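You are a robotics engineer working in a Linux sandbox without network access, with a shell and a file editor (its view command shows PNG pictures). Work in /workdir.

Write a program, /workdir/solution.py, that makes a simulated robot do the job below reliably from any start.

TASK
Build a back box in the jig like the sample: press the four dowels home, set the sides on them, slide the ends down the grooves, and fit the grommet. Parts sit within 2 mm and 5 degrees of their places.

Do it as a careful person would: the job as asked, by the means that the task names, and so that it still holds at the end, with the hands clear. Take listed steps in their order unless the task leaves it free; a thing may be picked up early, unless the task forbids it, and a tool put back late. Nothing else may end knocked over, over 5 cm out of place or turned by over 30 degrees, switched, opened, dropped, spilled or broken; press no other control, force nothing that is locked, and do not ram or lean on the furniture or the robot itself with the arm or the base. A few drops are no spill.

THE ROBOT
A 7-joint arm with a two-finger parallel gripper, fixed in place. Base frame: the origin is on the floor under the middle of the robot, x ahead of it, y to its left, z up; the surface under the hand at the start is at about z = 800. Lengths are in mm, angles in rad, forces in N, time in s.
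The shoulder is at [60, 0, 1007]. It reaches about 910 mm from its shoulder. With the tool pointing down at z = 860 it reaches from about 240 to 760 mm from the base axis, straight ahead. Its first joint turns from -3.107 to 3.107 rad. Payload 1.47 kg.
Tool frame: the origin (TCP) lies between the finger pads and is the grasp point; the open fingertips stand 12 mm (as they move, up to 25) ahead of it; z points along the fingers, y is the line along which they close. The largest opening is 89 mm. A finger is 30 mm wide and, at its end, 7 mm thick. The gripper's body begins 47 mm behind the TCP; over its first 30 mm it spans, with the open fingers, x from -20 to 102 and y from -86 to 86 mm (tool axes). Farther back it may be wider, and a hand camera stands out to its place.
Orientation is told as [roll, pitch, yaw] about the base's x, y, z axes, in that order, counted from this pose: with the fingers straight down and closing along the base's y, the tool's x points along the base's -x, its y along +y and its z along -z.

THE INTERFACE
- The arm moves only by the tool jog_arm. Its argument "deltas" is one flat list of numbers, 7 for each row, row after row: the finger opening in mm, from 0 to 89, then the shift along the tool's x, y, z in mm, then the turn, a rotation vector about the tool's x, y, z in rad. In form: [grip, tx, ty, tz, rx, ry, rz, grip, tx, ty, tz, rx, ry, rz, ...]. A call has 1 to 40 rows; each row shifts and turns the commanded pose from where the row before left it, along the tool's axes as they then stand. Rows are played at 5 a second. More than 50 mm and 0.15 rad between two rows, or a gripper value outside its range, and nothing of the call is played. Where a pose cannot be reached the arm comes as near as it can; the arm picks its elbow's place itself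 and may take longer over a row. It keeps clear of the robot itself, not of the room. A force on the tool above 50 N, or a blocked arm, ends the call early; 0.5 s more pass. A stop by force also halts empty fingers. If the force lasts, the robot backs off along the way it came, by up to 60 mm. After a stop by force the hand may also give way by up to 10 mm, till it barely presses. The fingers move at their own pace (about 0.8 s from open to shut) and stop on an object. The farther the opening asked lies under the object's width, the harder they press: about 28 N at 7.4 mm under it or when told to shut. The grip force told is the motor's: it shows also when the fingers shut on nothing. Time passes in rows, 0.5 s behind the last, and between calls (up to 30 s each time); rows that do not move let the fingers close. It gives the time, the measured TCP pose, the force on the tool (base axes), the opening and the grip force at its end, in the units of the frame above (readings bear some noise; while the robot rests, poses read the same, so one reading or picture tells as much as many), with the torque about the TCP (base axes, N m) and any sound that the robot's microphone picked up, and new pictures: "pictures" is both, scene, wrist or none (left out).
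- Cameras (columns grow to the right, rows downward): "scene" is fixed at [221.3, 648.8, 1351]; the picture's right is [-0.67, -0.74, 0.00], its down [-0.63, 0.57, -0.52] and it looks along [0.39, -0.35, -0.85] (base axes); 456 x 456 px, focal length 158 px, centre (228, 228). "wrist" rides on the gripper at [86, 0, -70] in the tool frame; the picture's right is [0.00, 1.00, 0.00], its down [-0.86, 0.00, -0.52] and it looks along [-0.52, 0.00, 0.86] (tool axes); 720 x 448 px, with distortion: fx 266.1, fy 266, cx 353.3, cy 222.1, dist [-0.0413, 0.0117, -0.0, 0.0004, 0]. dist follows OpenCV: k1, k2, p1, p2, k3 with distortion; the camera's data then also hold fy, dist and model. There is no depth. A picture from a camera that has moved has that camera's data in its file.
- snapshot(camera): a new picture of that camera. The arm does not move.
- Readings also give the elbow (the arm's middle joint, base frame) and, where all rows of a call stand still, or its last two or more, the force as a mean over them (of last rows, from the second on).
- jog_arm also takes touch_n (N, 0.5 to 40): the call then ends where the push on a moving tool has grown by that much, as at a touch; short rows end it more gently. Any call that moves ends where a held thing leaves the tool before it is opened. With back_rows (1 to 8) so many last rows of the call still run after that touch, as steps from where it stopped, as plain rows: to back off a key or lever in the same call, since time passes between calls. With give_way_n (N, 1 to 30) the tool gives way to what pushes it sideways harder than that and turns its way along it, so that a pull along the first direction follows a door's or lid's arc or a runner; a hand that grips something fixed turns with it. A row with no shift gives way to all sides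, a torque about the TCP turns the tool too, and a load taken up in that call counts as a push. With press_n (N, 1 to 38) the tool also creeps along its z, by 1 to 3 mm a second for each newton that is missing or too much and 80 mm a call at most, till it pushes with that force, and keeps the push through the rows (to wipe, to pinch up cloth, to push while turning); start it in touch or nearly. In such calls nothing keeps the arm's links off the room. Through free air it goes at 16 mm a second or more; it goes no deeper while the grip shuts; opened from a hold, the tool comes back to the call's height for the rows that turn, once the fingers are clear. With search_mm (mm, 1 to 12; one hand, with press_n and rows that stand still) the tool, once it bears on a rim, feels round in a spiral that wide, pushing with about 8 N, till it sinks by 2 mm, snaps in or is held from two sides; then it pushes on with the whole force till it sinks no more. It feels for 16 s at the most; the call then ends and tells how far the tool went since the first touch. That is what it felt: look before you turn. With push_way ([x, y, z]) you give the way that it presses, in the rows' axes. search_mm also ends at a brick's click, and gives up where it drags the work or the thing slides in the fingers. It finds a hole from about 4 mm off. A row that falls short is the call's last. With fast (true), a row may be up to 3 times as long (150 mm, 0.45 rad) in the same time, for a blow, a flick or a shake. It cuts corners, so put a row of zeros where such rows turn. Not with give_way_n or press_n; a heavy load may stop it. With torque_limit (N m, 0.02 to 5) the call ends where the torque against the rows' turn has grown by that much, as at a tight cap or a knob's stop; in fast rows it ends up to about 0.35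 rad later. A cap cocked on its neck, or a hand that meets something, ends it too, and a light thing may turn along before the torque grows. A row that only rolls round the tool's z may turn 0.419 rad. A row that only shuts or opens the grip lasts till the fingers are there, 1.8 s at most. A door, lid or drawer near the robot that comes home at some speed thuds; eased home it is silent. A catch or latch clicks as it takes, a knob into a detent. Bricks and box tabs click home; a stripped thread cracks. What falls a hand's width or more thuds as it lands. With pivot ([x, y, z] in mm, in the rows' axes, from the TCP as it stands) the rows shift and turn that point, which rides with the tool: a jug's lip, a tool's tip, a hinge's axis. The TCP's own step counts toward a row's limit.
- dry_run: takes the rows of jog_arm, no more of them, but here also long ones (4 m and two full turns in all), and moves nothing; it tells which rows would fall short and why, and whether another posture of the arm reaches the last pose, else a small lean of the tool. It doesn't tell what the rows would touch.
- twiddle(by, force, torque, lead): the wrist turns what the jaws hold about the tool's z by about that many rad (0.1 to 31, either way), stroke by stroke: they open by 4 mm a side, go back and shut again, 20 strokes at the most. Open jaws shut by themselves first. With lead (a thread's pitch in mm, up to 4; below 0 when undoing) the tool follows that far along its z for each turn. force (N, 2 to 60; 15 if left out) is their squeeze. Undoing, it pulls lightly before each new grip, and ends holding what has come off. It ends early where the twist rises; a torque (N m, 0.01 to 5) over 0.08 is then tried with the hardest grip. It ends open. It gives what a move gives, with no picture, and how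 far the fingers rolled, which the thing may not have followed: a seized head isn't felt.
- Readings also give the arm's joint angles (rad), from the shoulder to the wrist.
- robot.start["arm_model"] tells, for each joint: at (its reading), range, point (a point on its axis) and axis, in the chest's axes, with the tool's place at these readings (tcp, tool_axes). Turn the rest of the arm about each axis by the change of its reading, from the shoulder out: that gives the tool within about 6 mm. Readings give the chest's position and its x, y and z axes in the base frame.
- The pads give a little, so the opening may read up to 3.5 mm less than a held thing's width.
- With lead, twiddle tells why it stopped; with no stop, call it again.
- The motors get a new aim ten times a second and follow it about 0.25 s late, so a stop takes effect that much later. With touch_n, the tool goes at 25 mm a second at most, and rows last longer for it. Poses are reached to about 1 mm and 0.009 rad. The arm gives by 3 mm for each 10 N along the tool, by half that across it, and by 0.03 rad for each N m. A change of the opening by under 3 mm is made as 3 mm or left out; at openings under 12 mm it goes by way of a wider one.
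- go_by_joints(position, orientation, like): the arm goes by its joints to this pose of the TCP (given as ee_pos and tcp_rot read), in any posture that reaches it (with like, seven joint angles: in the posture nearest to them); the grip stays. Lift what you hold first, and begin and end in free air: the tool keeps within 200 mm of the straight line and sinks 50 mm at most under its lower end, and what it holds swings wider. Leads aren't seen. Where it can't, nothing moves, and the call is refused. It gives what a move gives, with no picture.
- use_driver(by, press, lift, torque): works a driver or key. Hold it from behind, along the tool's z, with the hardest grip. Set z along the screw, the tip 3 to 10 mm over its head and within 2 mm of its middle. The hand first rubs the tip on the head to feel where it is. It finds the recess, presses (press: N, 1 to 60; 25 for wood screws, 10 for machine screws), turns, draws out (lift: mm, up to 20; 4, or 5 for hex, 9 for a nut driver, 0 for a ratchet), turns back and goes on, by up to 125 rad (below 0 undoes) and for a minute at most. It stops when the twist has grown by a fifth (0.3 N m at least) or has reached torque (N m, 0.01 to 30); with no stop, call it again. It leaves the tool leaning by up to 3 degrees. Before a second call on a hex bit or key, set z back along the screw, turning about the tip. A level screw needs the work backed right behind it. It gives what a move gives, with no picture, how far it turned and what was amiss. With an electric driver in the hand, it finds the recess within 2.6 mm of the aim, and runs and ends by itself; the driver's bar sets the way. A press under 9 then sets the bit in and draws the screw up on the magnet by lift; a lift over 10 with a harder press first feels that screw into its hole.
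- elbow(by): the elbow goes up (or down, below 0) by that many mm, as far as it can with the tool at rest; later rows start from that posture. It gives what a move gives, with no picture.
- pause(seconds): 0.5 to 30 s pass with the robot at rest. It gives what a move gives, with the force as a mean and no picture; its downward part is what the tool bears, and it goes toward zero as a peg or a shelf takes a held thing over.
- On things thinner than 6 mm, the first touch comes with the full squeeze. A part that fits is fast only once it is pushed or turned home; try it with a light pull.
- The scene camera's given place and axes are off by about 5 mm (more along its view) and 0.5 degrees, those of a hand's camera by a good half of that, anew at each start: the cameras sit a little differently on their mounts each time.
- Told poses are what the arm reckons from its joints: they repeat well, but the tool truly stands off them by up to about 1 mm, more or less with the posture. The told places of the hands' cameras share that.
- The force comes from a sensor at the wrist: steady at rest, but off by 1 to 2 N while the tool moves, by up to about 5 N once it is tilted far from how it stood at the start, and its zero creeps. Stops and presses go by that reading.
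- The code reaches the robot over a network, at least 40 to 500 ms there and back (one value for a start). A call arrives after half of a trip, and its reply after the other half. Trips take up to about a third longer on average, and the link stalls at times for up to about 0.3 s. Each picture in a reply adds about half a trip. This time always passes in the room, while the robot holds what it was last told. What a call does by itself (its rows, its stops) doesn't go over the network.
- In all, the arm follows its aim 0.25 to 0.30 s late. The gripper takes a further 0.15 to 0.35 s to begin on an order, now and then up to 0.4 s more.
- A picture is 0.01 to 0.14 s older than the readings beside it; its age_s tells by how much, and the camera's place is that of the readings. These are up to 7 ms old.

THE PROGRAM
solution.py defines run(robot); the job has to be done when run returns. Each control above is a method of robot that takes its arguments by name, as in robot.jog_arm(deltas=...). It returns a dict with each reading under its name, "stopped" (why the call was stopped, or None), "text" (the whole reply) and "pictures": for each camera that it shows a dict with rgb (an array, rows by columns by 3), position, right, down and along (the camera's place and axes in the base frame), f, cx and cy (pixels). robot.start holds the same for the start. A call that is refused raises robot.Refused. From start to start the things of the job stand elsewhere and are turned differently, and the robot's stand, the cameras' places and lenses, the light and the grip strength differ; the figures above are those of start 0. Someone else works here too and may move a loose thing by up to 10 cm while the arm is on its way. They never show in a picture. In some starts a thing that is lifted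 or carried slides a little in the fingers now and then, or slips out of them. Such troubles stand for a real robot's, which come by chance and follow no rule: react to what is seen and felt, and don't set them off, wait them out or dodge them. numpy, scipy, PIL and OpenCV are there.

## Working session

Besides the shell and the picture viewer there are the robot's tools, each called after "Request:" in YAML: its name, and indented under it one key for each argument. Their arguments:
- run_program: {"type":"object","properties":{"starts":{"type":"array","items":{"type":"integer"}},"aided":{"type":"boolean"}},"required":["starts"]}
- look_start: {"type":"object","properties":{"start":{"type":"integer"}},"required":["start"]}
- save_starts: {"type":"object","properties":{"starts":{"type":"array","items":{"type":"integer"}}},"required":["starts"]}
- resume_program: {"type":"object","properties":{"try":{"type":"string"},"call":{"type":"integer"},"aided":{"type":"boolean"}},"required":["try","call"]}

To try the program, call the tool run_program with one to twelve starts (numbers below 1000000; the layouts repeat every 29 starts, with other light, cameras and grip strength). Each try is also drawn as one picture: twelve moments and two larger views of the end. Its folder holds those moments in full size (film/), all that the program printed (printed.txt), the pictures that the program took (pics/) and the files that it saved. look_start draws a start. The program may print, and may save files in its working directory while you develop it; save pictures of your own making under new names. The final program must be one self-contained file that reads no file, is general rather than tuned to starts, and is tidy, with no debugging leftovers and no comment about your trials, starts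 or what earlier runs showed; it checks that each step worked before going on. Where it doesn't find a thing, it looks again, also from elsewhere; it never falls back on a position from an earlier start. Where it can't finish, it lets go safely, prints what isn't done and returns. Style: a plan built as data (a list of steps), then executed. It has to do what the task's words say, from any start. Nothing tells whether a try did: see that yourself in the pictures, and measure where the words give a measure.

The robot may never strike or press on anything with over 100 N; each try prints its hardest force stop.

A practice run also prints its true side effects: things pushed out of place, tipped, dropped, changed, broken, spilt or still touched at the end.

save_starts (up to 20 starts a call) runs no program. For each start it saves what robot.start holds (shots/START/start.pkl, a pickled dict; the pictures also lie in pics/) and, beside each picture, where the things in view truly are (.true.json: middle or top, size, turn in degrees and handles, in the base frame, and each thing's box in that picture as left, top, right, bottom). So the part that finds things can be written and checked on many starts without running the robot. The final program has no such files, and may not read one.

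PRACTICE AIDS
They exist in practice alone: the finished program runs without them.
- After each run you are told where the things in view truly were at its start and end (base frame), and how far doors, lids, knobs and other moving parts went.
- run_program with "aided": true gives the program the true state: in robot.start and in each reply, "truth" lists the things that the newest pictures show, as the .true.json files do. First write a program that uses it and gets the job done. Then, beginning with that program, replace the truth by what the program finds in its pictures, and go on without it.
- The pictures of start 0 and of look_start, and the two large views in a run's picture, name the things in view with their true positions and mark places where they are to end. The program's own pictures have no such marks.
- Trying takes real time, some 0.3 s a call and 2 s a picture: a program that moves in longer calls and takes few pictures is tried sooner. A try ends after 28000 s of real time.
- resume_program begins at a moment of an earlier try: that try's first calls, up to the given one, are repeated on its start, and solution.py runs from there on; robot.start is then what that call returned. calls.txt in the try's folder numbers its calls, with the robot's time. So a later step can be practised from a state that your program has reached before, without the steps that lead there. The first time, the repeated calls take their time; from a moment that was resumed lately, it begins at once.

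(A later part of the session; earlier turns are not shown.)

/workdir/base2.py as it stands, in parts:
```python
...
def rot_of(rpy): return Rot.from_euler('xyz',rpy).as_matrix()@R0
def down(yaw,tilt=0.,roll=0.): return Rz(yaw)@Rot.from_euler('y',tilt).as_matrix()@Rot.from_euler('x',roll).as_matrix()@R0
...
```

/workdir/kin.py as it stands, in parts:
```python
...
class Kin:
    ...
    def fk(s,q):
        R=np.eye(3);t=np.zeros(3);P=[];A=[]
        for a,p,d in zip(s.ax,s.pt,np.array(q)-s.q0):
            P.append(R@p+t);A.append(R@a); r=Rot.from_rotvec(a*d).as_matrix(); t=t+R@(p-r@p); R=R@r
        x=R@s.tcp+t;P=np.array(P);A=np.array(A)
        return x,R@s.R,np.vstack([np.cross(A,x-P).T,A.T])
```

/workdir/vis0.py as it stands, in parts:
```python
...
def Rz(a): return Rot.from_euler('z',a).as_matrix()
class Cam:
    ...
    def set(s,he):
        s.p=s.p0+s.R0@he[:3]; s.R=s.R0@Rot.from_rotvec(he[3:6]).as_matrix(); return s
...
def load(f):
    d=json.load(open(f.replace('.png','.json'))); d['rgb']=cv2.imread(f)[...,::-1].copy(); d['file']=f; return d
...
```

```bash
cd /workdir && ls && cat base2.py && cat vis0.py && cat ex4.py
```

```text
base.py
base2.py
cal0.py
dump.py
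ex1.py
ex2.py
ex3.py
ex4.py
he1.npy
kin.py
lay.py
mont.py
pics
runs
shots
solution.py
start0
t.py
v
vis0.py
zoom.py
import pickle,time
R0=np.diag([-1.,1,-1])
HE=np.array([-1.4796,-2.0703,3.161,.0005,.0012,.0069])
def rot_of(rpy): return Rot.from_euler('xyz',rpy).as_matrix()@R0
def down(yaw,tilt=0.,roll=0.): return Rz(yaw)@Rot.from_euler('y',tilt).as_matrix()@Rot.from_euler('x',roll).as_matrix()@R0
np.set_printoptions(suppress=True,linewidth=200)
class Arm:
    def __init__(s,robot):
        s.r=robot; s.take(robot.start); s.grip=round(robot.start['width']); s.log=[]; s.cp=s.p.copy(); s.cR=s.R.copy(); s.F0=np.zeros(3); s.n=0
        s.frame(np.array([380.2,481.53,815.]),-.6689)
    def frame(s,c,a): s.c=c; s.a=a; s.B=Rz(a)
    def L(s,x,y,z): return s.c+s.B@[x,y,z]
    def loc(s,p): return (np.array(p)-s.c)@s.B
    def take(s,o):
        s.o=o; s.p=np.array(o['ee_pos'],float); s.R=rot_of(o['tcp_rot']); s.F=np.array(o.get('mean force',o['contact_force']))
        if 'wrist' in o.get('pictures',{}): s.cam=Cam(o['pictures']['wrist'],HE)
        return o
    def rows(s,p,R,step=40,turn=0.14):
        rv=Rot.from_matrix(s.cR.T@R).as_rotvec(); d=np.array(p)-s.cp
        n=max(1,int(np.ceil(max(np.linalg.norm(d)/step,np.linalg.norm(rv)/turn))))
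        out=[];Rc=s.cR
        for i in range(n):
            out.append([s.grip,*(Rc.T@d/n),*(rv/n)]); Rc=Rc@Rot.from_rotvec(rv/n).as_matrix()
        return out
    def jog(s,rows,tag='',**k):
        o=s.take(s.r.jog_arm(deltas=[float(v) for r in rows for v in r],**k)); s.n+=1
        s.log.append({a:b for a,b in o.items() if a not in('pictures','truth')})
        s.tag=tag
        return o
    def show(s):
        o=s.o; extra={k:v for k,v in o.items() if 'sound' in k or 'heard' in k}
        print(s.n,s.tag,'cmd',s.loc(s.cp).round(1),'at',s.loc(s.p).round(1),'dR',np.degrees(Rot.from_matrix(s.R@s.cR.T).as_rotvec()@s.B).round(1),'F',((s.F-s.F0)@s.B).round(1),'T',(np.array(o['torque'])@s.B).round(2),'w',o['width'],round(o['gripper_force']),(o['stopped'] or '')[:60],extra or '','PIC' if o.get('pictures') else '')
    def go(s,p,R=None,step=40,still=0,tag='',**k):
        R=s.cR if R is None else R; p=np.array(p,float)
        rows=s.rows(p,R,step)+[[s.grip,0,0,0,0,0,0]]*still
        while len(rows)>40:
            s.jog(rows[:40]); rows=rows[40:]
        o=s.jog(rows,tag,**k)
        if o['stopped']:
            d=p-s.cp; d/=np.linalg.norm(d)+1e-9; p=s.cp+d*(d@(s.p-s.cp))
        s.cp=p; s.cR=R; s.show()
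        return o
    def by(s,x,y,z,**k): return s.go(s.cp+s.B@[x,y,z],**k)
    def fingers(s,w,**k):
        s.grip=w; o=s.jog([[w,0,0,0,0,0,0]]*2,'grip',**k); s.show(); return o
    def servo(s,p,n=3):
        for i in range(n):
            e=p-s.p
            if np.abs(e[:2]).max()<.5: break
            s.go(s.cp+np.where(np.abs(e)>.5,np.sign(e)*np.maximum(1,np.round(np.abs(e))),0)*[1,1,0],still=1,tag='servo')
    def sync(s):
        s.cp=s.p.copy()
import numpy as np, cv2, json, glob
from scipy.spatial.transform import Rotation as Rot
from scipy.optimize import least_squares
from scipy.ndimage import map_coordinates
def Rz(a): return Rot.from_euler('z',a).as_matrix()
class Cam:
    def __init__(s,d,he=np.zeros(6)):
        s.d=d; s.rgb=d['rgb']; R=np.array([d['right'],d['down'],d['along']],float).T
        u,_,v=np.linalg.svd(R); s.R0=u@v; s.p0=np.array(d['position'],float)
        s.f=np.array([d['f'],d.get('fy',d['f'])]); s.c=np.array([d['cx'],d['cy']]); s.k=np.array(d.get('dist',np.zeros(5)),float)
        s.set(he)
    def set(s,he):
        s.p=s.p0+s.R0@he[:3]; s.R=s.R0@Rot.from_rotvec(he[3:6]).as_matrix(); return s
    def dist(s,x):
        k=s.k; r2=(x**2).sum(-1); g=1+k[0]*r2+k[1]*r2**2+k[4]*r2**3; X,Y=x[...,0],x[...,1]
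        return np.stack([X*g+2*k[2]*X*Y+k[3]*(r2+2*X*X),Y*g+k[2]*(r2+2*Y*Y)+2*k[3]*X*Y],-1)
    def px(s,P):
        q=(np.asarray(P,float)-s.p)@s.R; return s.dist(q[...,:2]/np.maximum(q[...,2:],1e-3))*s.f+s.c
    def ray(s,uv):
        t=(np.asarray(uv,float)-s.c)/s.f; x=t.copy()
        for _ in range(10): x=x+t-s.dist(x)
        return np.concatenate([x,np.ones(x.shape[:-1]+(1,))],-1)@s.R.T
    def at(s,uv,z):
        r=s.ray(uv); return s.p+r*((z-s.p[2])/r[...,2:])
    def ortho(s,c,a,z,w,h,res):
        x,y=np.meshgrid(np.arange(-w,w,res),np.arange(h,-h,-res)); P=np.stack([x,y,0*x],-1)@Rz(a).T+[c[0],c[1],z]
        uv=s.px(P).astype(np.float32); return cv2.remap(s.rgb,uv[...,0],uv[...,1],cv2.INTER_CUBIC)
def load(f):
    d=json.load(open(f.replace('.png','.json'))); d['rgb']=cv2.imread(f)[...,::-1].copy(); d['file']=f; return d
def hole(cam,P,r=3.2):
    g=cam.rgb.astype(np.float32).mean(-1); P=np.array(P,float)
    x,y=np.meshgrid(np.arange(-9,9,.25),np.arange(-9,9,.25)); uv=cam.px(P+np.stack([x,y,0*x],-1)).astype(np.float32)
    if uv.min()<2 or uv[...,0].max()>717 or uv[...,1].max()>445: return None
    I=cv2.remap(g,uv[...,0],uv[...,1],cv2.INTER_LINEAR)
    k=np.hypot(*np.meshgrid(np.arange(-5,5.1,.25),np.arange(-5,5.1,.25)))>r
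    m=cv2.matchTemplate(I,k.astype(np.float32),cv2.TM_CCOEFF_NORMED); _,sc,_,l=cv2.minMaxLoc(m)
    if sc<.85: return None
    P=P+[-4+l[0]*.25,-4+l[1]*.25,0]
    for it in range(3):
        t=np.linspace(0,2*np.pi,32,endpoint=False); rr=np.arange(1.5,5,.1); D=np.stack([np.cos(t),np.sin(t),0*t],-1)
        uv=cam.px(P+D[:,None]*rr[None,:,None]); I=map_coordinates(g,[uv[...,1],uv[...,0]],order=3,prefilter=True)
        G=np.maximum(np.diff(I,axis=1),0)**3; e=(G*(rr[1:]-.05)).sum(1)/G.sum(1)
        s=np.linalg.lstsq(np.c_[D[:,:2],np.ones(32)],e,rcond=None)[0]; P[:2]+=s[:2]
    return cam.px(P),s[2],sc
def run(robot):
    A=Arm(robot); L=A.L; R=down(A.a-np.pi/2)
    A.grip=16
    A.go(L(0,-125,120),R)
    for k,(dx,hx,hy,off) in enumerate([(-45,-62,44,(0,0)),(-15,62,44,(.7,0)),(15,-62,-44,(0,1.2)),(45,62,-44,(-1.8,0))]):
        A.grip=16
        A.go(L(dx,-125,60),R,still=2,pictures='wrist',tag='over'); A.F0=A.F.copy()
        A.go(L(dx,-125,28),step=10,still=1,tag='down'); A.servo(L(dx,-125,28))
        pick=A.loc(A.p)-[dx,-125,0]
        A.fingers(0,pictures='wrist')
        A.by(0,0,3,step=1); A.by(0,0,30,step=10,still=1,pictures='wrist')
        A.go(L(hx,hy,70))
        A.go(L(hx,hy,43),step=10,still=2,pictures='wrist',tag='hover'); A.F0=A.F.copy()
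        t=L(hx+off[0],hy+pick[1]+off[1],43); A.servo(t)
        print('  offset now',(A.loc(A.p)-[hx,hy+pick[1],0]).round(2))
        for i in range(14):
            A.by(0,0,-2,step=1,still=2,tag='push')
            f=(A.F-A.F0)
            if f[2]>(30 if k==0 else 14): break
        if k>0 and A.loc(A.p)[2]>38:
            o=A.jog([[0,0,0,0,0,0,0]]*3,'search',press_n=25,search_mm=4); A.show(); print(o['text'])
        A.jog([[0,0,0,0,0,0,0]],pictures='wrist')
        A.fingers(16); A.sync(); A.by(0,0,30,step=10,still=2,pictures='wrist'); A.sync()
        A.fingers(0)
        A.go(L(hx,hy,55),still=1); A.F0=A.F.copy()
        A.go(L(hx,hy,30),step=1.5,touch_n=4,tag='touch')
        for i in range(10):
            A.by(0,-.4,-3,step=1.5,still=2,tag='press')
            if (A.F-A.F0)[2]>38: break
        print(A.o['text'])
        A.go(L(hx,hy,70),step=10,still=1,pictures='wrist')
    pickle.dump(A.log,open('log.pkl','wb'))
```

```bash
cd /workdir && cat kin.py lay.py && ls runs runs/007_start1 && head -40 runs/007_start1/calls.txt | cut -c1-200
```

```text
import numpy as np
from scipy.spatial.transform import Rotation as Rot
class Kin:
    def __init__(s,start):
        m=start['arm_model']; s.q0=np.array(m['at']); s.pt=np.array(m['point'])+start['chest position']; s.ax=np.array(m['axis']); s.tcp=np.array(m['tcp'])+start['chest position']; s.R=np.array(m['tool_axes']).T
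    def fk(s,q):
        R=np.eye(3);t=np.zeros(3);P=[];A=[]
        for a,p,d in zip(s.ax,s.pt,np.array(q)-s.q0):
            P.append(R@p+t);A.append(R@a); r=Rot.from_rotvec(a*d).as_matrix(); t=t+R@(p-r@p); R=R@r
        x=R@s.tcp+t;P=np.array(P);A=np.array(A)
        return x,R@s.R,np.vstack([np.cross(A,x-P).T,A.T])
import json,pickle,numpy as np
from vis0 import Rz
def layout(s):
    T={}
    for c in ('scene','wrist'):
        for t in json.load(open(f'shots/{s}/pics/000_{c}.true.json'))['things']:
            T[(t['name'],tuple(t['centre']))]=t
    T=list(T.values()); g=lambda n:[t for t in T if t['name']==n]
    if g('plywood back'): c=np.array(g('plywood back')[0]['centre']);a=np.radians(g('plywood back')[0]['yaw'])
    else:
        a=np.radians(g('wooden dowel')[0]['yaw']); c=np.mean([t['centre'] for t in g('wooden dowel')],0)+Rz(a)@[0,125,-6]
    return c,a,g
if __name__=='__main__':
  from base import rot_of
  for s in range(29):
    d=pickle.load(open(f'shots/{s}/start.pkl','rb')); c,a,g=layout(s); sh=np.array(d['arm_model']['point'][0])+d['chest position']
    r=lambda p:int(np.hypot(*(np.array(p)-sh)[:2]))
    az=lambda p:np.degrees(np.arctan2(p[1]-sh[1],p[0]-sh[0]))
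    w=d['pictures']['wrist']; R=np.array(d['arm_model']['tool_axes']).T
    print(s,sh.round(),'back',c[:2].round(),'az-localy',round(az(c)-np.degrees(a)-90),'holes',[r(c+Rz(a)@[x,44,0]) for x in(-62,0,62)],'ends',r(g('notched end')[0]['centre']),'sides',[(r(t['centre']),round((t['yaw']-az(t['centre'])+90)%180-90)) for t in g('grooved side')],'grom',[(r(t['centre']),round((t['yaw']-az(t['centre'])+90)%180-90)) for t in g('cable grommet')],(R.T@(w['position']-d['ee_pos'])).round(1),w['cx'],w['cy'],w['dist'][0])
runs:
002_start1
004_start1
005_start1
006_start1
007_start1

runs/007_start1:
calls.txt
film
film.png
log.pkl
pics
printed.txt
solution.py
1 3.8 s jog_arm
2 5.3 s jog_arm
3 7.1 s jog_arm
4 8.6 s jog_arm
5 9.9 s jog_arm
6 11.4 s jog_arm
7 13.2 s jog_arm
8 14.9 s jog_arm
9 16.0 s jog_arm
10 17.1 s jog_arm
11 18.6 s jog_arm
12 20.1 s jog_arm
13 21.5 s jog_arm
14 23.0 s jog_arm
15 24.5 s jog_arm
16 26.0 s jog_arm
17 27.5 s jog_arm
18 28.9 s jog_arm
19 30.4 s jog_arm
20 32.0 s jog_arm
21 33.5 s jog_arm
22 35.0 s jog_arm
23 36.4 s jog_arm
24 37.9 s jog_arm
25 38.8 s jog_arm
26 41.5 s jog_arm
27 43.2 s jog_arm
28 45.0 s jog_arm
29 46.0 s jog_arm
30 50.1 s jog_arm
31 51.8 s jog_arm
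32 53.5 s jog_arm
33 55.2 s jog_arm
34 56.8 s jog_arm
35 58.5 s jog_arm
36 60.2 s jog_arm
37 61.9 s jog_arm
38 63.5 s jog_arm
39 65.2 s jog_arm
40 66.9 s jog_arm
```

```bash
cd /workdir && head -60 runs/007_start1/printed.txt | cut -c1-220; ls v; ls runs/007_start1/pics | head -40
```

```text
1  cmd [   0. -125.  120.] at [  -0.3 -125.4  120. ] dR [-0.1  0.2  0.2] F [ 0.3 -0.3  0.4] T [0.03 0.05 0.  ] w 16.0 0   
2 over cmd [ -45. -125.   60.] at [ -45.2 -125.5   60.3] dR [-0.1  0.2  0.2] F [-0.   0.1 -0.2] T [0.   0.06 0.  ] w 16.0 0   PIC
3 down cmd [ -45. -125.   28.] at [ -45.3 -124.8   28.5] dR [-0.1  0.2  0.2] F [ 0.5 -0.2  0.4] T [0.   0.06 0.  ] w 16.0 0   
4 grip cmd [ -45. -125.   28.] at [ -45.2 -125.    28.4] dR [-0.1  0.2  0.2] F [ 0.4 -0.1  0.4] T [0.01 0.06 0.  ] w 6.0 27   PIC
5  cmd [ -45. -125.   31.] at [ -45.  -124.7   31.7] dR [-0.1  0.2  0.2] F [ 0.  -0.1  0.3] T [0.01 0.01 0.  ] w 6.0 28   
6  cmd [ -45. -125.   61.] at [ -45.  -125.    61.5] dR [-0.1  0.2  0.2] F [ 0.2 -0.3  0.2] T [ 0.03  0.01 -0.01] w 6.0 27   PIC
7  cmd [-62.  44.  70.] at [-61.4  44.1  70.1] dR [-0.1  0.1  0.2] F [ 0.1 -0.2  0.4] T [ 0.02 -0.01  0.  ] w 6.0 27   
8 hover cmd [-62.  44.  43.] at [-61.8  43.2  42.9] dR [ 0.1 -0.1  0.2] F [ 0.3 -0.   0.4] T [0.   0.04 0.  ] w 6.0 27   PIC
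9 servo cmd [-62.6  44.8  43. ] at [-62.9  44.9  43.3] dR [0.2 0.  0.2] F [-0.1 -0.1  0.1] T [0.01 0.02 0.  ] w 6.0 27   
10 servo cmd [-62.  44.  43.] at [-62.3  43.9  43.4] dR [0.2 0.  0.2] F [ 0.  -0.1  0.2] T [0.01 0.03 0.  ] w 6.0 27   
  offset now [-0.26 -0.28 43.4 ]
11 push cmd [-62.  44.  41.] at [-62.2  44.1  41.4] dR [0.1 0.  0.2] F [-0.1 -0.   0.1] T [-0.    0.04  0.  ] w 6.0 27   
12 push cmd [-62.  44.  39.] at [-62.2  44.2  39.6] dR [0.2 0.  0.2] F [-0.  -0.2  0.8] T [0.01 0.03 0.  ] w 6.0 26   
13 push cmd [-62.  44.  37.] at [-62.3  44.6  39.2] dR [0.2 0.  0.2] F [ 0.1 -0.6  2.9] T [0.03 0.04 0.  ] w 6.0 27   
14 push cmd [-62.  44.  35.] at [-62.3  44.6  39. ] dR [0.4 0.  0.1] F [-0.2 -1.3  5.9] T [-0.01  0.03  0.  ] w 6.0 27   
15 push cmd [-62.  44.  33.] at [-62.3  44.9  39. ] dR [0.4 0.  0.1] F [ 0.2 -3.   8.7] T [-0.05  0.02  0.  ] w 6.0 27   
16 push cmd [-62.  44.  31.] at [-62.3  45.1  39. ] dR [0.4 0.  0.1] F [ 0.4 -4.2 11.4] T [-0.1   0.01  0.  ] w 6.0 28   
17 push cmd [-62.  44.  29.] at [-62.5  46.4  38.3] dR [0.7 0.  0. ] F [ 0.4 -2.7 11.9] T [-0.02  0.01  0.  ] w 6.0 27   
18 push cmd [-62.  44.  27.] at [-62.6  46.7  38.1] dR [0.7 0.  0. ] F [ 1.1 -3.3 14.2] T [-0.05 -0.02  0.  ] w 6.0 27   
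19 push cmd [-62.  44.  25.] at [-62.5  47.   37.8] dR [ 1. -0. -0.] F [ 0.7 -2.2 16.1] T [-0.02  0.01  0.  ] w 6.0 27   
20 push cmd [-62.  44.  23.] at [-62.7  47.5  34. ] dR [ 1.   0.1 -0. ] F [ 0.   0.4 12.8] T [0.04 0.02 0.  ] w 6.0 27   
21 push cmd [-62.  44.  21.] at [-62.7  47.5  33.9] dR [1.1 0.1 0. ] F [ 0.  -0.9 16. ] T [0.01 0.02 0.  ] w 6.0 27   
22 push cmd [-62.  44.  19.] at [-62.5  48.2  32.9] dR [1.2 0.1 0. ] F [ 0.  -0.6 16.8] T [-0.01  0.01  0.  ] w 6.0 27   
23 push cmd [-62.  44.  17.] at [-62.7  48.5  31.8] dR [1.2 0.1 0. ] F [ 0.2 -0.4 16.5] T [-0.03  0.03  0.  ] w 6.0 27   
24 push cmd [-62.  44.  15.] at [-62.7  48.5  31.1] dR [1.3 0.1 0. ] F [ 0.7  0.  18.6] T [-0.01  0.02  0.01] w 6.0 27   
26 grip cmd [-62.  44.  15.] at [-62.8  48.3  31.6] dR [1.3 0.1 0. ] F [ 0.  -0.3  0.9] T [0.03 0.03 0.  ] w 16.0 0   
27  cmd [-62.8  48.3  61.6] at [-61.5  44.   45.4] dR [ 0.1 -0.  -0.1] F [-0.1 -0.3  0. ] T [ 0.03  0.03 -0.01] w 16.0 0   PIC
28 grip cmd [-61.5  44.   45.4] at [-61.6  43.9  45.3] dR [ 0.1 -0.  -0.1] F [-0.  -0.2  0. ] T [0.02 0.04 0.  ] w 0.0 23   
29  cmd [-62.  44.  55.] at [-63.   43.9  54.8] dR [0.1 0.  0. ] F [ 0.  -0.3  0.2] T [0.02 0.04 0.  ] w 0.0 23   
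30 touch cmd [-62.  44.  30.] at [-62.3  44.1  29. ] dR [ 0.1 -0.  -0.1] F [-0.2 -0.   0. ] T [0.04 0.01 0.  ] w 0.0 22   
31 press cmd [-62.   43.6  27. ] at [-62.3  43.9  26.7] dR [ 0.1 -0.  -0.1] F [-0.  -0.2  0.1] T [0.05 0.03 0.  ] w 0.0 23   
32 press cmd [-62.   43.2  24. ] at [-62.4  44.2  25.2] dR [0.2 0.1 0. ] F [-0.4  0.4  2.9] T [0.03 0.04 0.01] w 0.0 22   
33 press cmd [-62.   42.8  21. ] at [-62.4  44.2  25.2] dR [0.2 0.1 0. ] F [ 0.  -1.7  7.1] T [-0.09  0.02 -0.01] w 0.0 22   
34 press cmd [-62.   42.4  18. ] at [-62.4  44.2  25.2] dR [ 0.2 -0.  -0.1] F [ 1.4 -3.4 11.4] T [-0.17  0.01  0.04] w 0.0 22   
35 press cmd [-62.  42.  15.] at [-62.4  44.2  25.2] dR [ 0.2 -0.  -0.1] F [ 2.  -5.9 15.8] T [-0.26 -0.    0.03] w 0.0 22   
36 press cmd [-62.   41.6  12. ] at [-62.4  44.1  25.2] dR [ 0.4  0.1 -0.1] F [ 1.8 -6.4 19.4] T [-0.33 -0.    0.02] w 0.0 22   
37 press cmd [-62.   41.2   9. ] at [-62.4  44.2  25.2] dR [ 0.4  0.1 -0.1] F [ 2.3 -8.8 23.9] T [-0.4  -0.02  0.02] w 0.0 23   
38 press cmd [-62.   40.8   6. ] at [-62.4  44.2  25.2] dR [ 0.4 -0.  -0.1] F [  2.9 -11.3  28.3] T [-0.5  -0.04  0.02] w 0.0 22   
39 press cmd [-62.   40.4   3. ] at [-62.4  44.1  25.2] dR [ 0.5  0.1 -0.1] F [  2.8 -12.   32. ] T [-0.57 -0.05  0.01] w 0.0 22   
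40 press cmd [-62.  40.   0.] at [-62.4  44.1  25.2] dR [ 0.5  0.1 -0.1] F [  3.2 -14.3  36.4] T [-0.67 -0.06  0.02] w 0.0 22   
time_s: 66.9
ee_pos: [358.6, 554.8, 840.2]
tcp_rot: [-0.002, 0.009, -2.241]
contact_force: [-6.2, -13.5, 36.7]
mean force: [-6.3, -13.49, 36.72]
torque: [-0.56, 0.37, 0.02]
width: 0.0
gripper_force: 21.8
joint angles: [0.935, 0.677, 0.187, 1.47, -0.138, 1.002, 0.255]
elbow: [184.9, 186.0, 1203.0]
joints allow a turn about the tool's z of: [3.316, -3.665]
chest position: [-0.5, -0.8, 1007.1]
chest axes: [[1.0, 0.0, 0.0006], [0.0, 1.0, 0.001], [-0.0006, -0.001, 1.0]]
41  cmd [-62.  44.  70.] at [-62.1  45.1  70.1] dR [0.1 0.  0. ] F [-0.1  0.2 -0.1] T [-0.01  0.03  0.  ] w 0.0 23   PIC
42 over cmd [ -15. -125.   60.] at [ -15.4 -124.7   59.6] dR [0.1 0.  0. ] F [-0.  -0.4 -0. ] T [0.01 0.05 0.  ] w 16.0 0   PIC
43 down cmd [ -15. -125.   28.] at [ -15.5 -124.2   27.8] dR [0.1 0.  0. ] F [0.  0.4 0.1] T [0.03 0.04 0.  ] w 16.0 0   
44 servo cmd [ -14.4 -125.8   28. ] at [ -15.  -125.1   27.9] dR [ 0.1 -0.  -0.1] F [-0.2  0.5  0.2] T [0.02 0.01 0.  ] w 16.0 0   
45 grip cmd [ -14.4 -125.8   28. ] at [ -15.2 -125.1   27.9] dR [0.1 0.1 0. ] F [-0.4  0.4  0.2] T [0.02 0.04 0.  ] w 6.0 27   PIC
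46  cmd [ -14.4 -125.8   31. ] at [ -15.1 -124.7   30.8] dR [ 0.1 -0.  -0.1] F [-0.3  0.3 -0.2] T [0.03 0.03 0.  ] w 6.0 27   
47  cmd [ -14.4 -125.8   61. ] at [ -14.6 -124.5   61.3] dR [0.1 0.  0. ] F [0.1 0.6 0. ] T [0.   0.04 0.  ] w 6.0 27   PIC
a.png
b.png
000_scene.json
000_scene.png
000_wrist.json
000_wrist.png
002_wrist.json
002_wrist.png
005_wrist.json
005_wrist.png
007_wrist.json
007_wrist.png
010_wrist.json
010_wrist.png
031_wrist.json
031_wrist.png
034_wrist.json
034_wrist.png
052_wrist.json
052_wrist.png
053_wrist.json
053_wrist.png
057_wrist.json
057_wrist.png
060_wrist.json
060_wrist.png
062_wrist.json
062_wrist.png
077_wrist.json
077_wrist.png
080_wrist.json
080_wrist.png
098_wrist.json
098_wrist.png
099_wrist.json
099_wrist.png
102_wrist.json
102_wrist.png
104_wrist.json
104_wrist.png
106_wrist.json
106_wrist.png
```

View /workdir/start0/pics/000_wrist.png

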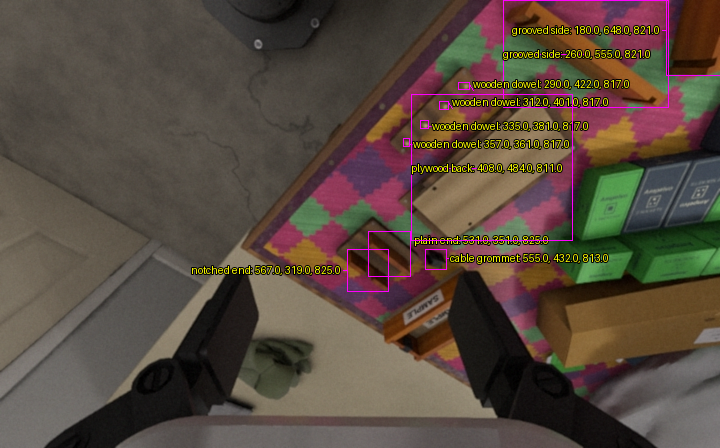

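```bash
cd /workdir && sed -n 60,230p runs/007_start1/printed.txt | grep -v -E '^(time_s|ee_pos|tcp_rot|contact_force|torque|joint|elbow|chest|gripper_force|width)' | grep -v ' press ' | cut -c1-200 | head -90
```

```text
47  cmd [ -14.4 -125.8   61. ] at [ -14.6 -124.5   61.3] dR [0.1 0.  0. ] F [0.1 0.6 0. ] T [0.   0.04 0.  ] w 6.0 27   PIC
48  cmd [62. 44. 70.] at [61.6 45.2 68.9] dR [ 0.1 -0.  -0.1] F [-0.4  0.5  0.1] T [ 0.02 -0.04  0.  ] w 6.0 27   
49 hover cmd [62. 44. 43.] at [61.6 45.2 43. ] dR [ 0.1 -0.  -0.1] F [-0.1  0.5 -0.3] T [0.02 0.01 0.  ] w 6.0 27   PIC
50 servo cmd [63.2 42.4 43. ] at [62.9 43.6 42.1] dR [ 0.1 -0.  -0.1] F [ 0.  -0.3  0.2] T [0.05 0.02 0.  ] w 6.0 27   
  offset now [ 0.93 -0.35 42.1 ]
51 push cmd [63.2 42.4 41. ] at [62.7 43.9 40.5] dR [ 0.1 -0.  -0.1] F [ 0.  -0.2  0.4] T [ 0.05  0.02 -0.01] w 6.0 27   
52 push cmd [63.2 42.4 39. ] at [62.8 44.1 38.9] dR [ 0.1 -0.  -0.1] F [ 0.1 -0.3  1.5] T [0.05 0.04 0.  ] w 6.0 27   
53 push cmd [63.2 42.4 37. ] at [62.7 44.  38.9] dR [ 0.1 -0.  -0.1] F [ 0.1 -1.4  4. ] T [0.01 0.06 0.  ] w 6.0 27   
54 push cmd [63.2 42.4 35. ] at [62.7 44.  38.9] dR [ 0.1 -0.  -0.1] F [ 0. -3.  7.] T [-0.06  0.03 -0.01] w 6.0 27   
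55 push cmd [63.2 42.4 33. ] at [62.7 44.  38.8] dR [0.3 0.  0. ] F [-0.4 -3.   9.2] T [-0.05  0.04 -0.01] w 6.0 27   
56 push cmd [63.2 42.4 31. ] at [62.5 44.6 38.7] dR [0.4 0.  0. ] F [-0.5 -3.9 11.8] T [-0.06  0.04 -0.01] w 6.0 27   
57 push cmd [63.2 42.4 29. ] at [61.9 46.3 37. ] dR [0.6 0.1 0. ] F [-1.  -1.4 11.2] T [-0.03  0.07  0.  ] w 6.0 27   
58 push cmd [63.2 42.4 27. ] at [61.9 46.3 37. ] dR [0.7 0.1 0. ] F [-1.2 -2.4 13.7] T [-0.07  0.05  0.  ] w 6.0 27   
59 push cmd [63.2 42.4 25. ] at [61.7 47.2 34.5] dR [0.8 0.1 0. ] F [-1.  -0.1 12.6] T [ 0.01  0.1  -0.01] w 6.0 27   
60 push cmd [63.2 42.4 23. ] at [61.7 47.2 34.4] dR [0.9 0.1 0. ] F [-0.6 -0.5 15.3] T [-0.    0.09 -0.01] w 6.0 27   
62 grip cmd [63.2 42.4 23. ] at [61.8 47.3 36.1] dR [0.9 0.1 0. ] F [ 0.2 -0.1  0.9] T [ 0.03  0.05 -0.01] w 16.0 0   
63  cmd [61.8 47.3 66.1] at [62.7 43.8 52.9] dR [-0.1  0.1  0. ] F [ 0.2 -0.4  0.3] T [ 0.05  0.04 -0.01] w 16.0 0   PIC
64 grip cmd [62.7 43.8 52.9] at [62.7 43.8 53. ] dR [-0.1  0.1  0. ] F [ 0.2 -0.3  0.2] T [ 0.06  0.06 -0.01] w 0.0 23   
65  cmd [62. 44. 55.] at [63.  43.9 55.1] dR [-0.1  0.1  0. ] F [ 0.1 -0.4  0.1] T [ 0.05  0.04 -0.01] w 0.0 23   
66 touch cmd [62. 44. 30.] at [62.3 44.4 29.5] dR [-0.2  0.1  0. ] F [-0.1  0.2  0.2] T [ 0.04  0.03 -0.01] w 0.0 23   
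mean force: [-7.78, -10.75, 37.25]
77  cmd [62. 44. 70.] at [62.  44.6 69.8] dR [-0.1  0.1  0. ] F [-0.   0.2  0.3] T [ 0.02  0.04 -0.02] w 0.0 22   PIC
78 over cmd [  15. -125.   60.] at [  15.7 -124.    59.8] dR [-0.1  0.1  0. ] F [-0.4 -0.4  0. ] T [ 0.05  0.04 -0.01] w 16.0 0   PIC
79 down cmd [  15. -125.   28.] at [  15.  -124.6   27.5] dR [-0.2  0.1  0. ] F [0.2 0.5 0.6] T [ 0.05  0.02 -0.01] w 16.0 0   
80 grip cmd [  15. -125.   28.] at [  14.8 -124.6   27.6] dR [-0.2  0.1  0. ] F [-0.1  0.5  0.5] T [ 0.04  0.06 -0.01] w 6.0 27   PIC
81  cmd [  15. -125.   31.] at [  14.9 -124.3   30.2] dR [-0.2  0.1  0. ] F [-0.4  0.1  0.1] T [ 0.03  0.06 -0.01] w 6.0 27   
82  cmd [  15. -125.   61.] at [  15.2 -124.    61.1] dR [-0.1  0.1  0. ] F [0.3 0.5 0.2] T [ 0.05  0.04 -0.01] w 6.0 27   PIC
83  cmd [-62. -44.  70.] at [-62.3 -42.9  69.4] dR [-0.   0.1  0. ] F [-0.3  0.4  0.5] T [ 0.07 -0.04  0.  ] w 6.0 27   
84 hover cmd [-62. -44.  43.] at [-62.1 -42.9  42.7] dR [-0.   0.1  0. ] F [0.4 0.4 0.3] T [ 0.05  0.04 -0.01] w 6.0 27   PIC
  offset now [-0.09  0.71 42.7 ]
85 push cmd [-62. -44.  41.] at [-62.1 -42.7  40.6] dR [0.1 0.1 0. ] F [-0.2  0.1  0.1] T [ 0.05  0.02 -0.01] w 6.0 27   
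86 push cmd [-62. -44.  39.] at [-61.6 -43.1  39.1] dR [0.1 0.1 0. ] F [-0.4  0.3  0.8] T [ 0.04  0.03 -0.01] w 6.0 27   
87 push cmd [-62. -44.  37.] at [-61.6 -43.   38.8] dR [0.1 0.1 0. ] F [-0.  -0.8  3.6] T [ 0.    0.01 -0.01] w 6.0 27   
88 push cmd [-62. -44.  35.] at [-61.7 -42.8  38.8] dR [0.1 0.1 0. ] F [ 0.3 -3.   7.5] T [-0.07  0.01 -0.02] w 6.0 27   
89 push cmd [-62. -44.  33.] at [-62.  -42.4  38.6] dR [0.2 0.  0. ] F [ 0.6 -3.6 10.2] T [-0.11  0.01 -0.02] w 6.0 27   
90 push cmd [-62. -44.  31.] at [-62.3 -41.4  37.5] dR [0.4 0.1 0. ] F [ 0.  -2.  10.9] T [-0.05  0.01 -0.01] w 6.0 27   
91 push cmd [-62. -44.  29.] at [-62.4 -41.3  37.5] dR [0.5 0.1 0. ] F [ 0.9 -2.7 13.8] T [-0.06  0.01 -0.01] w 6.0 27   
92 push cmd [-62. -44.  27.] at [-62.5 -40.8  34.2] dR [ 0.6  0.1 -0. ] F [ 0.2 -0.3 11.9] T [ 0.02  0.03 -0.01] w 6.0 27   
93 push cmd [-62. -44.  25.] at [-62.5 -40.5  34. ] dR [ 0.7  0.1 -0. ] F [ 0.4 -0.6 14.1] T [-0.03  0.02 -0.01] w 6.0 27   
95 grip cmd [-62. -44.  25.] at [-62.4 -40.4  36. ] dR [ 0.7  0.1 -0. ] F [-0.2 -0.1  0.5] T [ 0.07  0.03 -0.01] w 16.0 0   
96  cmd [-62.4 -40.4  66. ] at [-61.4 -43.   54.5] dR [ 0.2 -0.1  0. ] F [-0.2 -0.1 -0. ] T [ 0.06  0.02 -0.01] w 16.0 0   PIC
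97 grip cmd [-61.4 -43.   54.5] at [-62.3 -43.6  54.4] dR [ 0.2 -0.1  0. ] F [-0.2 -0.   0. ] T [ 0.05  0.02 -0.01] w 0.0 23   
98  cmd [-62. -44.  55.] at [-62.2 -43.6  55.6] dR [ 0.2 -0.1  0. ] F [-0.2  0.  -0.1] T [ 0.05  0.02 -0.01] w 0.0 23   
99 touch cmd [-62. -44.  30.] at [-62.6 -43.7  30.9] dR [ 0.3 -0.1  0. ] F [ 0.1 -0.7  3.2] T [-0.01  0.02 -0.01] w 0.0 22   
mean force: [-8.55, -13.55, 39.83]
108  cmd [-62. -44.  70.] at [-62.7 -43.6  69.7] dR [-0.1  0.1  0. ] F [0.1 0.3 0.1] T [-0.    0.02 -0.01] w 0.0 23   PIC
109 over cmd [  45. -125.   60.] at [  44.5 -125.    59.5] dR [-0.1  0.1  0. ] F [ 0.2 -0.1  0.1] T [ 0.03  0.02 -0.01] w 16.0 0   PIC
110 down cmd [  45. -125.   28.] at [  44.4 -124.    27. ] dR [-0.1  0.1  0. ] F [-0.1  0.4  0.1] T [-0.    0.05 -0.01] w 16.0 0   
111 servo cmd [  45.6 -125.8   28. ] at [  44.8 -125.2   27.3] dR [-0.1  0.1  0. ] F [0.  0.5 0.2] T [-0.02  0.06 -0.01] w 16.0 0   
112 grip cmd [  45.6 -125.8   28. ] at [  44.6 -125.1   27.4] dR [-0.1  0.1  0. ] F [-0.2  0.5  0.2] T [ 0.    0.08 -0.01] w 6.0 27   PIC
113  cmd [  45.6 -125.8   31. ] at [  44.8 -125.    30.8] dR [-0.1  0.1  0. ] F [-0.4  0.1  0.3] T [ 0.03  0.02 -0.01] w 6.0 27   
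114  cmd [  45.6 -125.8   61. ] at [  44.9 -124.9   60.5] dR [-0.1  0.1  0. ] F [-0.2  0.1 -0.1] T [ 0.03  0.02 -0.02] w 6.0 27   PIC
115  cmd [ 62. -44.  70.] at [ 61.9 -42.8  69.8] dR [-0.1  0.1  0. ] F [-0.1  0.2  0.3] T [ 0.03  0.04 -0.01] w 6.0 27   
116 hover cmd [ 62. -44.  43.] at [ 61.5 -43.8  42. ] dR [-0.1  0.1  0. ] F [0.1 0.4 0.1] T [ 0.01  0.06 -0.01] w 6.0 27   PIC
117 servo cmd [ 60.6 -43.8  43. ] at [ 60.  -43.4  42.4] dR [-0.1  0.1  0. ] F [-0.1 -0.1 -0. ] T [ 0.    0.04 -0.01] w 6.0 28   
118 servo cmd [ 61.2 -44.6  43. ] at [ 60.6 -44.1  42.4] dR [-0.1  0.1  0. ] F [-0.3 -0.1  0.1] T [ 0.    0.03 -0.01] w 6.0 27   
  offset now [-1.42  0.17 42.4 ]
119 push cmd [ 61.2 -44.6  41. ] at [ 60.5 -43.8  40.3] dR [-0.1  0.1  0. ] F [-0.2 -0.2  0.1] T [ 0.02  0.02 -0.01] w 6.0 27   
120 push cmd [ 61.2 -44.6  39. ] at [ 60.8 -43.7  38.7] dR [-0.1  0.1  0. ] F [-0.3 -0.2  0.9] T [ 0.03  0.01 -0.01] w 6.0 27   
121 push cmd [ 61.2 -44.6  37. ] at [ 60.8 -43.5  38.6] dR [-0.1  0.1  0. ] F [-0.3 -1.5  3.9] T [-0.    0.04 -0.01] w 6.0 27   
122 push cmd [ 61.2 -44.6  35. ] at [ 60.8 -43.4  38.6] dR [-0.1  0.1  0. ] F [-0.2 -3.5  7.6] T [-0.08  0.04  0.  ] w 6.0 27   
123 push cmd [ 61.2 -44.6  33. ] at [ 61.  -43.1  38.5] dR [0.1 0.1 0. ] F [-0.7 -3.3 10.1] T [-0.07  0.05  0.  ] w 6.0 27   
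124 push cmd [ 61.2 -44.6  31. ] at [ 60.9 -42.   38.1] dR [0.2 0.1 0. ] F [-0.7 -3.5 12.5] T [-0.09  0.05  0.  ] w 6.0 27   
125 push cmd [ 61.2 -44.6  29. ] at [ 61.1 -41.1  36.8] dR [0.4 0.  0. ] F [ 0.  -1.8 11.7] T [-0.04 -0.01 -0.01] w 6.0 27   
126 push cmd [ 61.2 -44.6  27. ] at [ 61.1 -41.1  36.7] dR [ 0.5 -0.  -0.1] F [ 0.5 -3.4 15.1] T [-0.09 -0.03 -0.01] w 6.0 27   
128 grip cmd [ 61.2 -44.6  27. ] at [ 61.  -41.3  36.1] dR [ 0.5 -0.  -0.1] F [-0.5 -0.   0.5] T [-0.01  0.    0.  ] w 16.0 0   
129  cmd [ 61.  -41.3  66.1] at [ 60.2 -43.3  56.1] dR [-0.  -0.3 -0.1] F [-0.4 -0.   0.2] T [-0.03  0.   -0.01] w 16.0 0   PIC
130 grip cmd [ 60.2 -43.3  56.1] at [ 60.3 -43.4  55.9] dR [-0.  -0.3 -0.1] F [-0.4  0.   0. ] T [-0.01  0.   -0.01] w 0.0 23   
131  cmd [ 62. -44.  55.] at [ 62.1 -44.4  54.8] dR [-0.  -0.3 -0.1] F [-0.4 -0.2  0.3] T [ 0.01 -0.   -0.01] w 0.0 22   
132 touch cmd [ 62. -44.  30.] at [ 62.5 -43.9  31.1] dR [ 0.1 -0.3 -0.1] F [0.  0.3 1.8] T [-0.01  0.02  0.  ] w 0.0 22   
mean force: [-9.9, -13.91, 41.71]
141  cmd [ 62. -44.  70.] at [ 62.7 -42.7  70.1] dR [-0.  -0.1 -0.1] F [ 0.2  0.  -0.3] T [0.01 0.03 0.  ] w 0.0 23   PIC
```

```bash
cd /workdir && ls runs/005_start1 && cat ex2.py | head -50; grep -n -i press runs/005_start1/printed.txt | head -5 | cut -c1-200; wc -l runs/005_start1/printed.txt
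```

```text
calls.txt
film
film.png
log.pkl
pics
printed.txt
solution.py
def run(robot):
    A=Arm(robot)
    T=robot.start['truth']
    if isinstance(T,dict): T=T['things']
    g=lambda n:[t for t in T if t['name']==n]
    b=g('plywood back')[0]; c=np.array(b['centre']); a=np.radians(b['yaw'])
    L=lambda x,y,z: np.array([c[0],c[1],0])+Rz(a)@[x,y,0]+[0,0,z]
    y0=a+np.pi/2
    A.go(L(0,0,900),down(y0))
    def j(rows,tag='',**k):
        p=A.p.copy();R=A.R.copy()
        o=A.jog(rows,**k)
        print(tag,np.round(np.sum(rows,0)[1:],4).tolist(),'->',np.round(R.T@(A.p-p),2),np.round(Rot.from_matrix(R.T@A.R).as_rotvec(),4),'pos',A.p,o['contact_force'],o['width'],o['gripper_force'],o['stopped'],o['time_s'],o['joint angles'])
        return o
    Z=[89,0,0,0,0,0,0]
    for i in range(2): j([Z])
    for i in range(6): j([[89,.2,0,0,0,0,0]])
    for i in range(6): j([[89,-.2,0,0,0,0,0]])
    for i in range(4): j([[89,0,.5,0,0,0,0]])
    for i in range(4): j([[89,0,-.5,0,0,0,0]])
    for i in range(4): j([[89,0,0,2,0,0,0]])
    j([[89,0,0,1,0,0,0]]*10); j([Z]*3); j([[89,0,0,-1,0,0,0]]*10+[Z]*3)
    for i in range(3):
        j([[89,10,0,0,0,0,0]]); j([[89,-10,0,0,0,0,0]])
    for i in range(3): j([[89,0,0,0,0,0,.002]])
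    A.go(L(0,0,860),down(y0))
    for w in (60,30,12,6,0):
        A.grip=w; j([[w,0,0,0,0,0,0]]*2,pictures='wrist')
    A.go(L(0,0,850),down(y0))
    print(j([[0,0,0,2,0,0,0]]*20,touch_n=3)['text'])
    j([[0,0,0,0,0,0,0]]*2)
    print(j([[0,0,0,0,0,0,0]]*5,press_n=10)['text'])
    j([[0,0,0,0,0,0,0]]*2)
    print(j([[0,0,0,0,0,0,0]]*5,press_n=30)['text'])
    j([[0,0,0,0,0,0,0]]*2)
    j([[0,0,0,-2,0,0,0]]);j([[0,0,0,-2,0,0,0]]);j([[0,0,0,-2,0,0,0]]);j([[0,0,0,-2,0,0,0]]);j([[0,0,0,-2,0,0,0]]);j([[0,0,0,-2,0,0,0]])
    A.go(L(0,0,850),down(y0))
    for w in (16,40,89):
        A.grip=w; j([[w,0,0,0,0,0,0]]*2)
        j([[w,0,0,1.5,0,0,0]]*30,touch_n=3);j([[w,0,0,0,0,0,0]]*2)
        A.go(L(0,0,845),down(y0))
    for yaw,tilt,roll,z in [(0,0,0,900),(0,0,0,960),(0,-.3,0,900),(0,.3,0,900),(0,0,.3,900),(0,0,-.3,900),(-.8,0,0,900),(-1.57,0,0,900),(-2.3,0,0,900),(-3.14,0,0,900)]:
        A.go(L(0,0,z),down(y0+yaw,tilt,roll),pictures='wrist')
    pickle.dump(A.log,open('log.pkl','wb'))
120 runs/005_start1/printed.txt
```

```bash
cd /workdir && cat > fitk.py <<'E'
import pickle,re,numpy as np
from scipy.spatial.transform import Rotation as Rot
from scipy.optimize import nnls
exec(open('vis0.py').read()); exec(open('base2.py').read())
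from kin import Kin
st=pickle.load(open('shots/1/start.pkl','rb')); K=Kin(st)
log=pickle.load(open('runs/007_start1/log.pkl','rb'))
B=Rz(-.6689); c=np.array([380.2,481.53,815.]); Rc=down(-.6689-np.pi/2)
rows=[];ys=[];grp=[];W=[]
g=-1;last=None
for l in open('runs/007_start1/printed.txt'):
    m=re.match(r'(\d+) (push|press) cmd \[(.*?)\]',l)
    if not m: continue
    n=int(m[1]); o=log[n-1]; cmd=c+B@np.array(m[3].split(),float)
    if last!=n-1: g+=1; d0=None
    last=n
    F=np.array(o['mean force']);T=np.array(o['torque']); R=rot_of(o['tcp_rot'])
    d=np.r_[np.array(o['ee_pos'])-cmd,Rot.from_matrix(R@Rc.T).as_rotvec()*200]
    x,_,J=K.fk(o['joint angles']); J=J.copy(); J[:3]/=1000
    w=np.r_[F,T-[.03,.02,0]]; tau=J.T@w
    S=np.diag([1000]*3+[200]*3)
    cols=[S@J[:,i]*tau[i] for i in range(7)]
    cols+=[np.r_[R[:,:2]@(R[:,:2].T@F),0,0,0],np.r_[R[:,2]*(R[:,2]@F),0,0,0],np.r_[0,0,0,w[3:]*200]]
    rows.append(np.array(cols).T);ys.append(d);grp.append(g);W.append(w)
rows=np.array(rows);ys=np.array(ys);grp=np.array(grp)
for k in set(grp): rows[grp==k]-=rows[grp==k].mean(0); ys[grp==k]-=ys[grp==k].mean(0)
for use in ([0,1,2,3,4,5,6],list(range(10)),[1,3,5,7,8,9],[1,3,5]):
    x,r=nnls(rows[:,:,use].reshape(-1,len(use)),ys.ravel()); res=ys-rows[:,:,use]@x
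    print(use,[round(1/v) if u<7 and v else round(v,3) for u,v in zip(use,x)],res.std(0).round(2),ys.std(0).round(2))
E
python3 fitk.py
```

```text
[0, 1, 2, 3, 4, 5, 6] [np.float64(0.0), 469, 660, np.float64(0.0), 108, 150, np.float64(0.0)] [0.3  0.4  0.76 0.78 0.73 0.19] [0.67 1.12 6.12 0.76 0.55 0.16]
[0, 1, 2, 3, 4, 5, 6, 7, 8, 9] [3121, 1173, 819, 1251, 324, 284, np.float64(0.0), np.float64(0.0), np.float64(0.358), np.float64(0.015)] [0.25 0.29 0.28 0.15 0.2  0.15] [0.67 1.12 6.12 0.76 0.55 0.16]
[1, 3, 5, 7, 8, 9] [1332, 1046, 347, np.float64(0.031), np.float64(0.375), np.float64(0.016)] [0.39 0.35 0.28 0.17 0.22 0.16] [0.67 1.12 6.12 0.76 0.55 0.16]
[1, 3, 5] [469, np.float64(0.0), 152] [0.54 0.39 0.78 0.73 0.82 0.16] [0.67 1.12 6.12 0.76 0.55 0.16]
```

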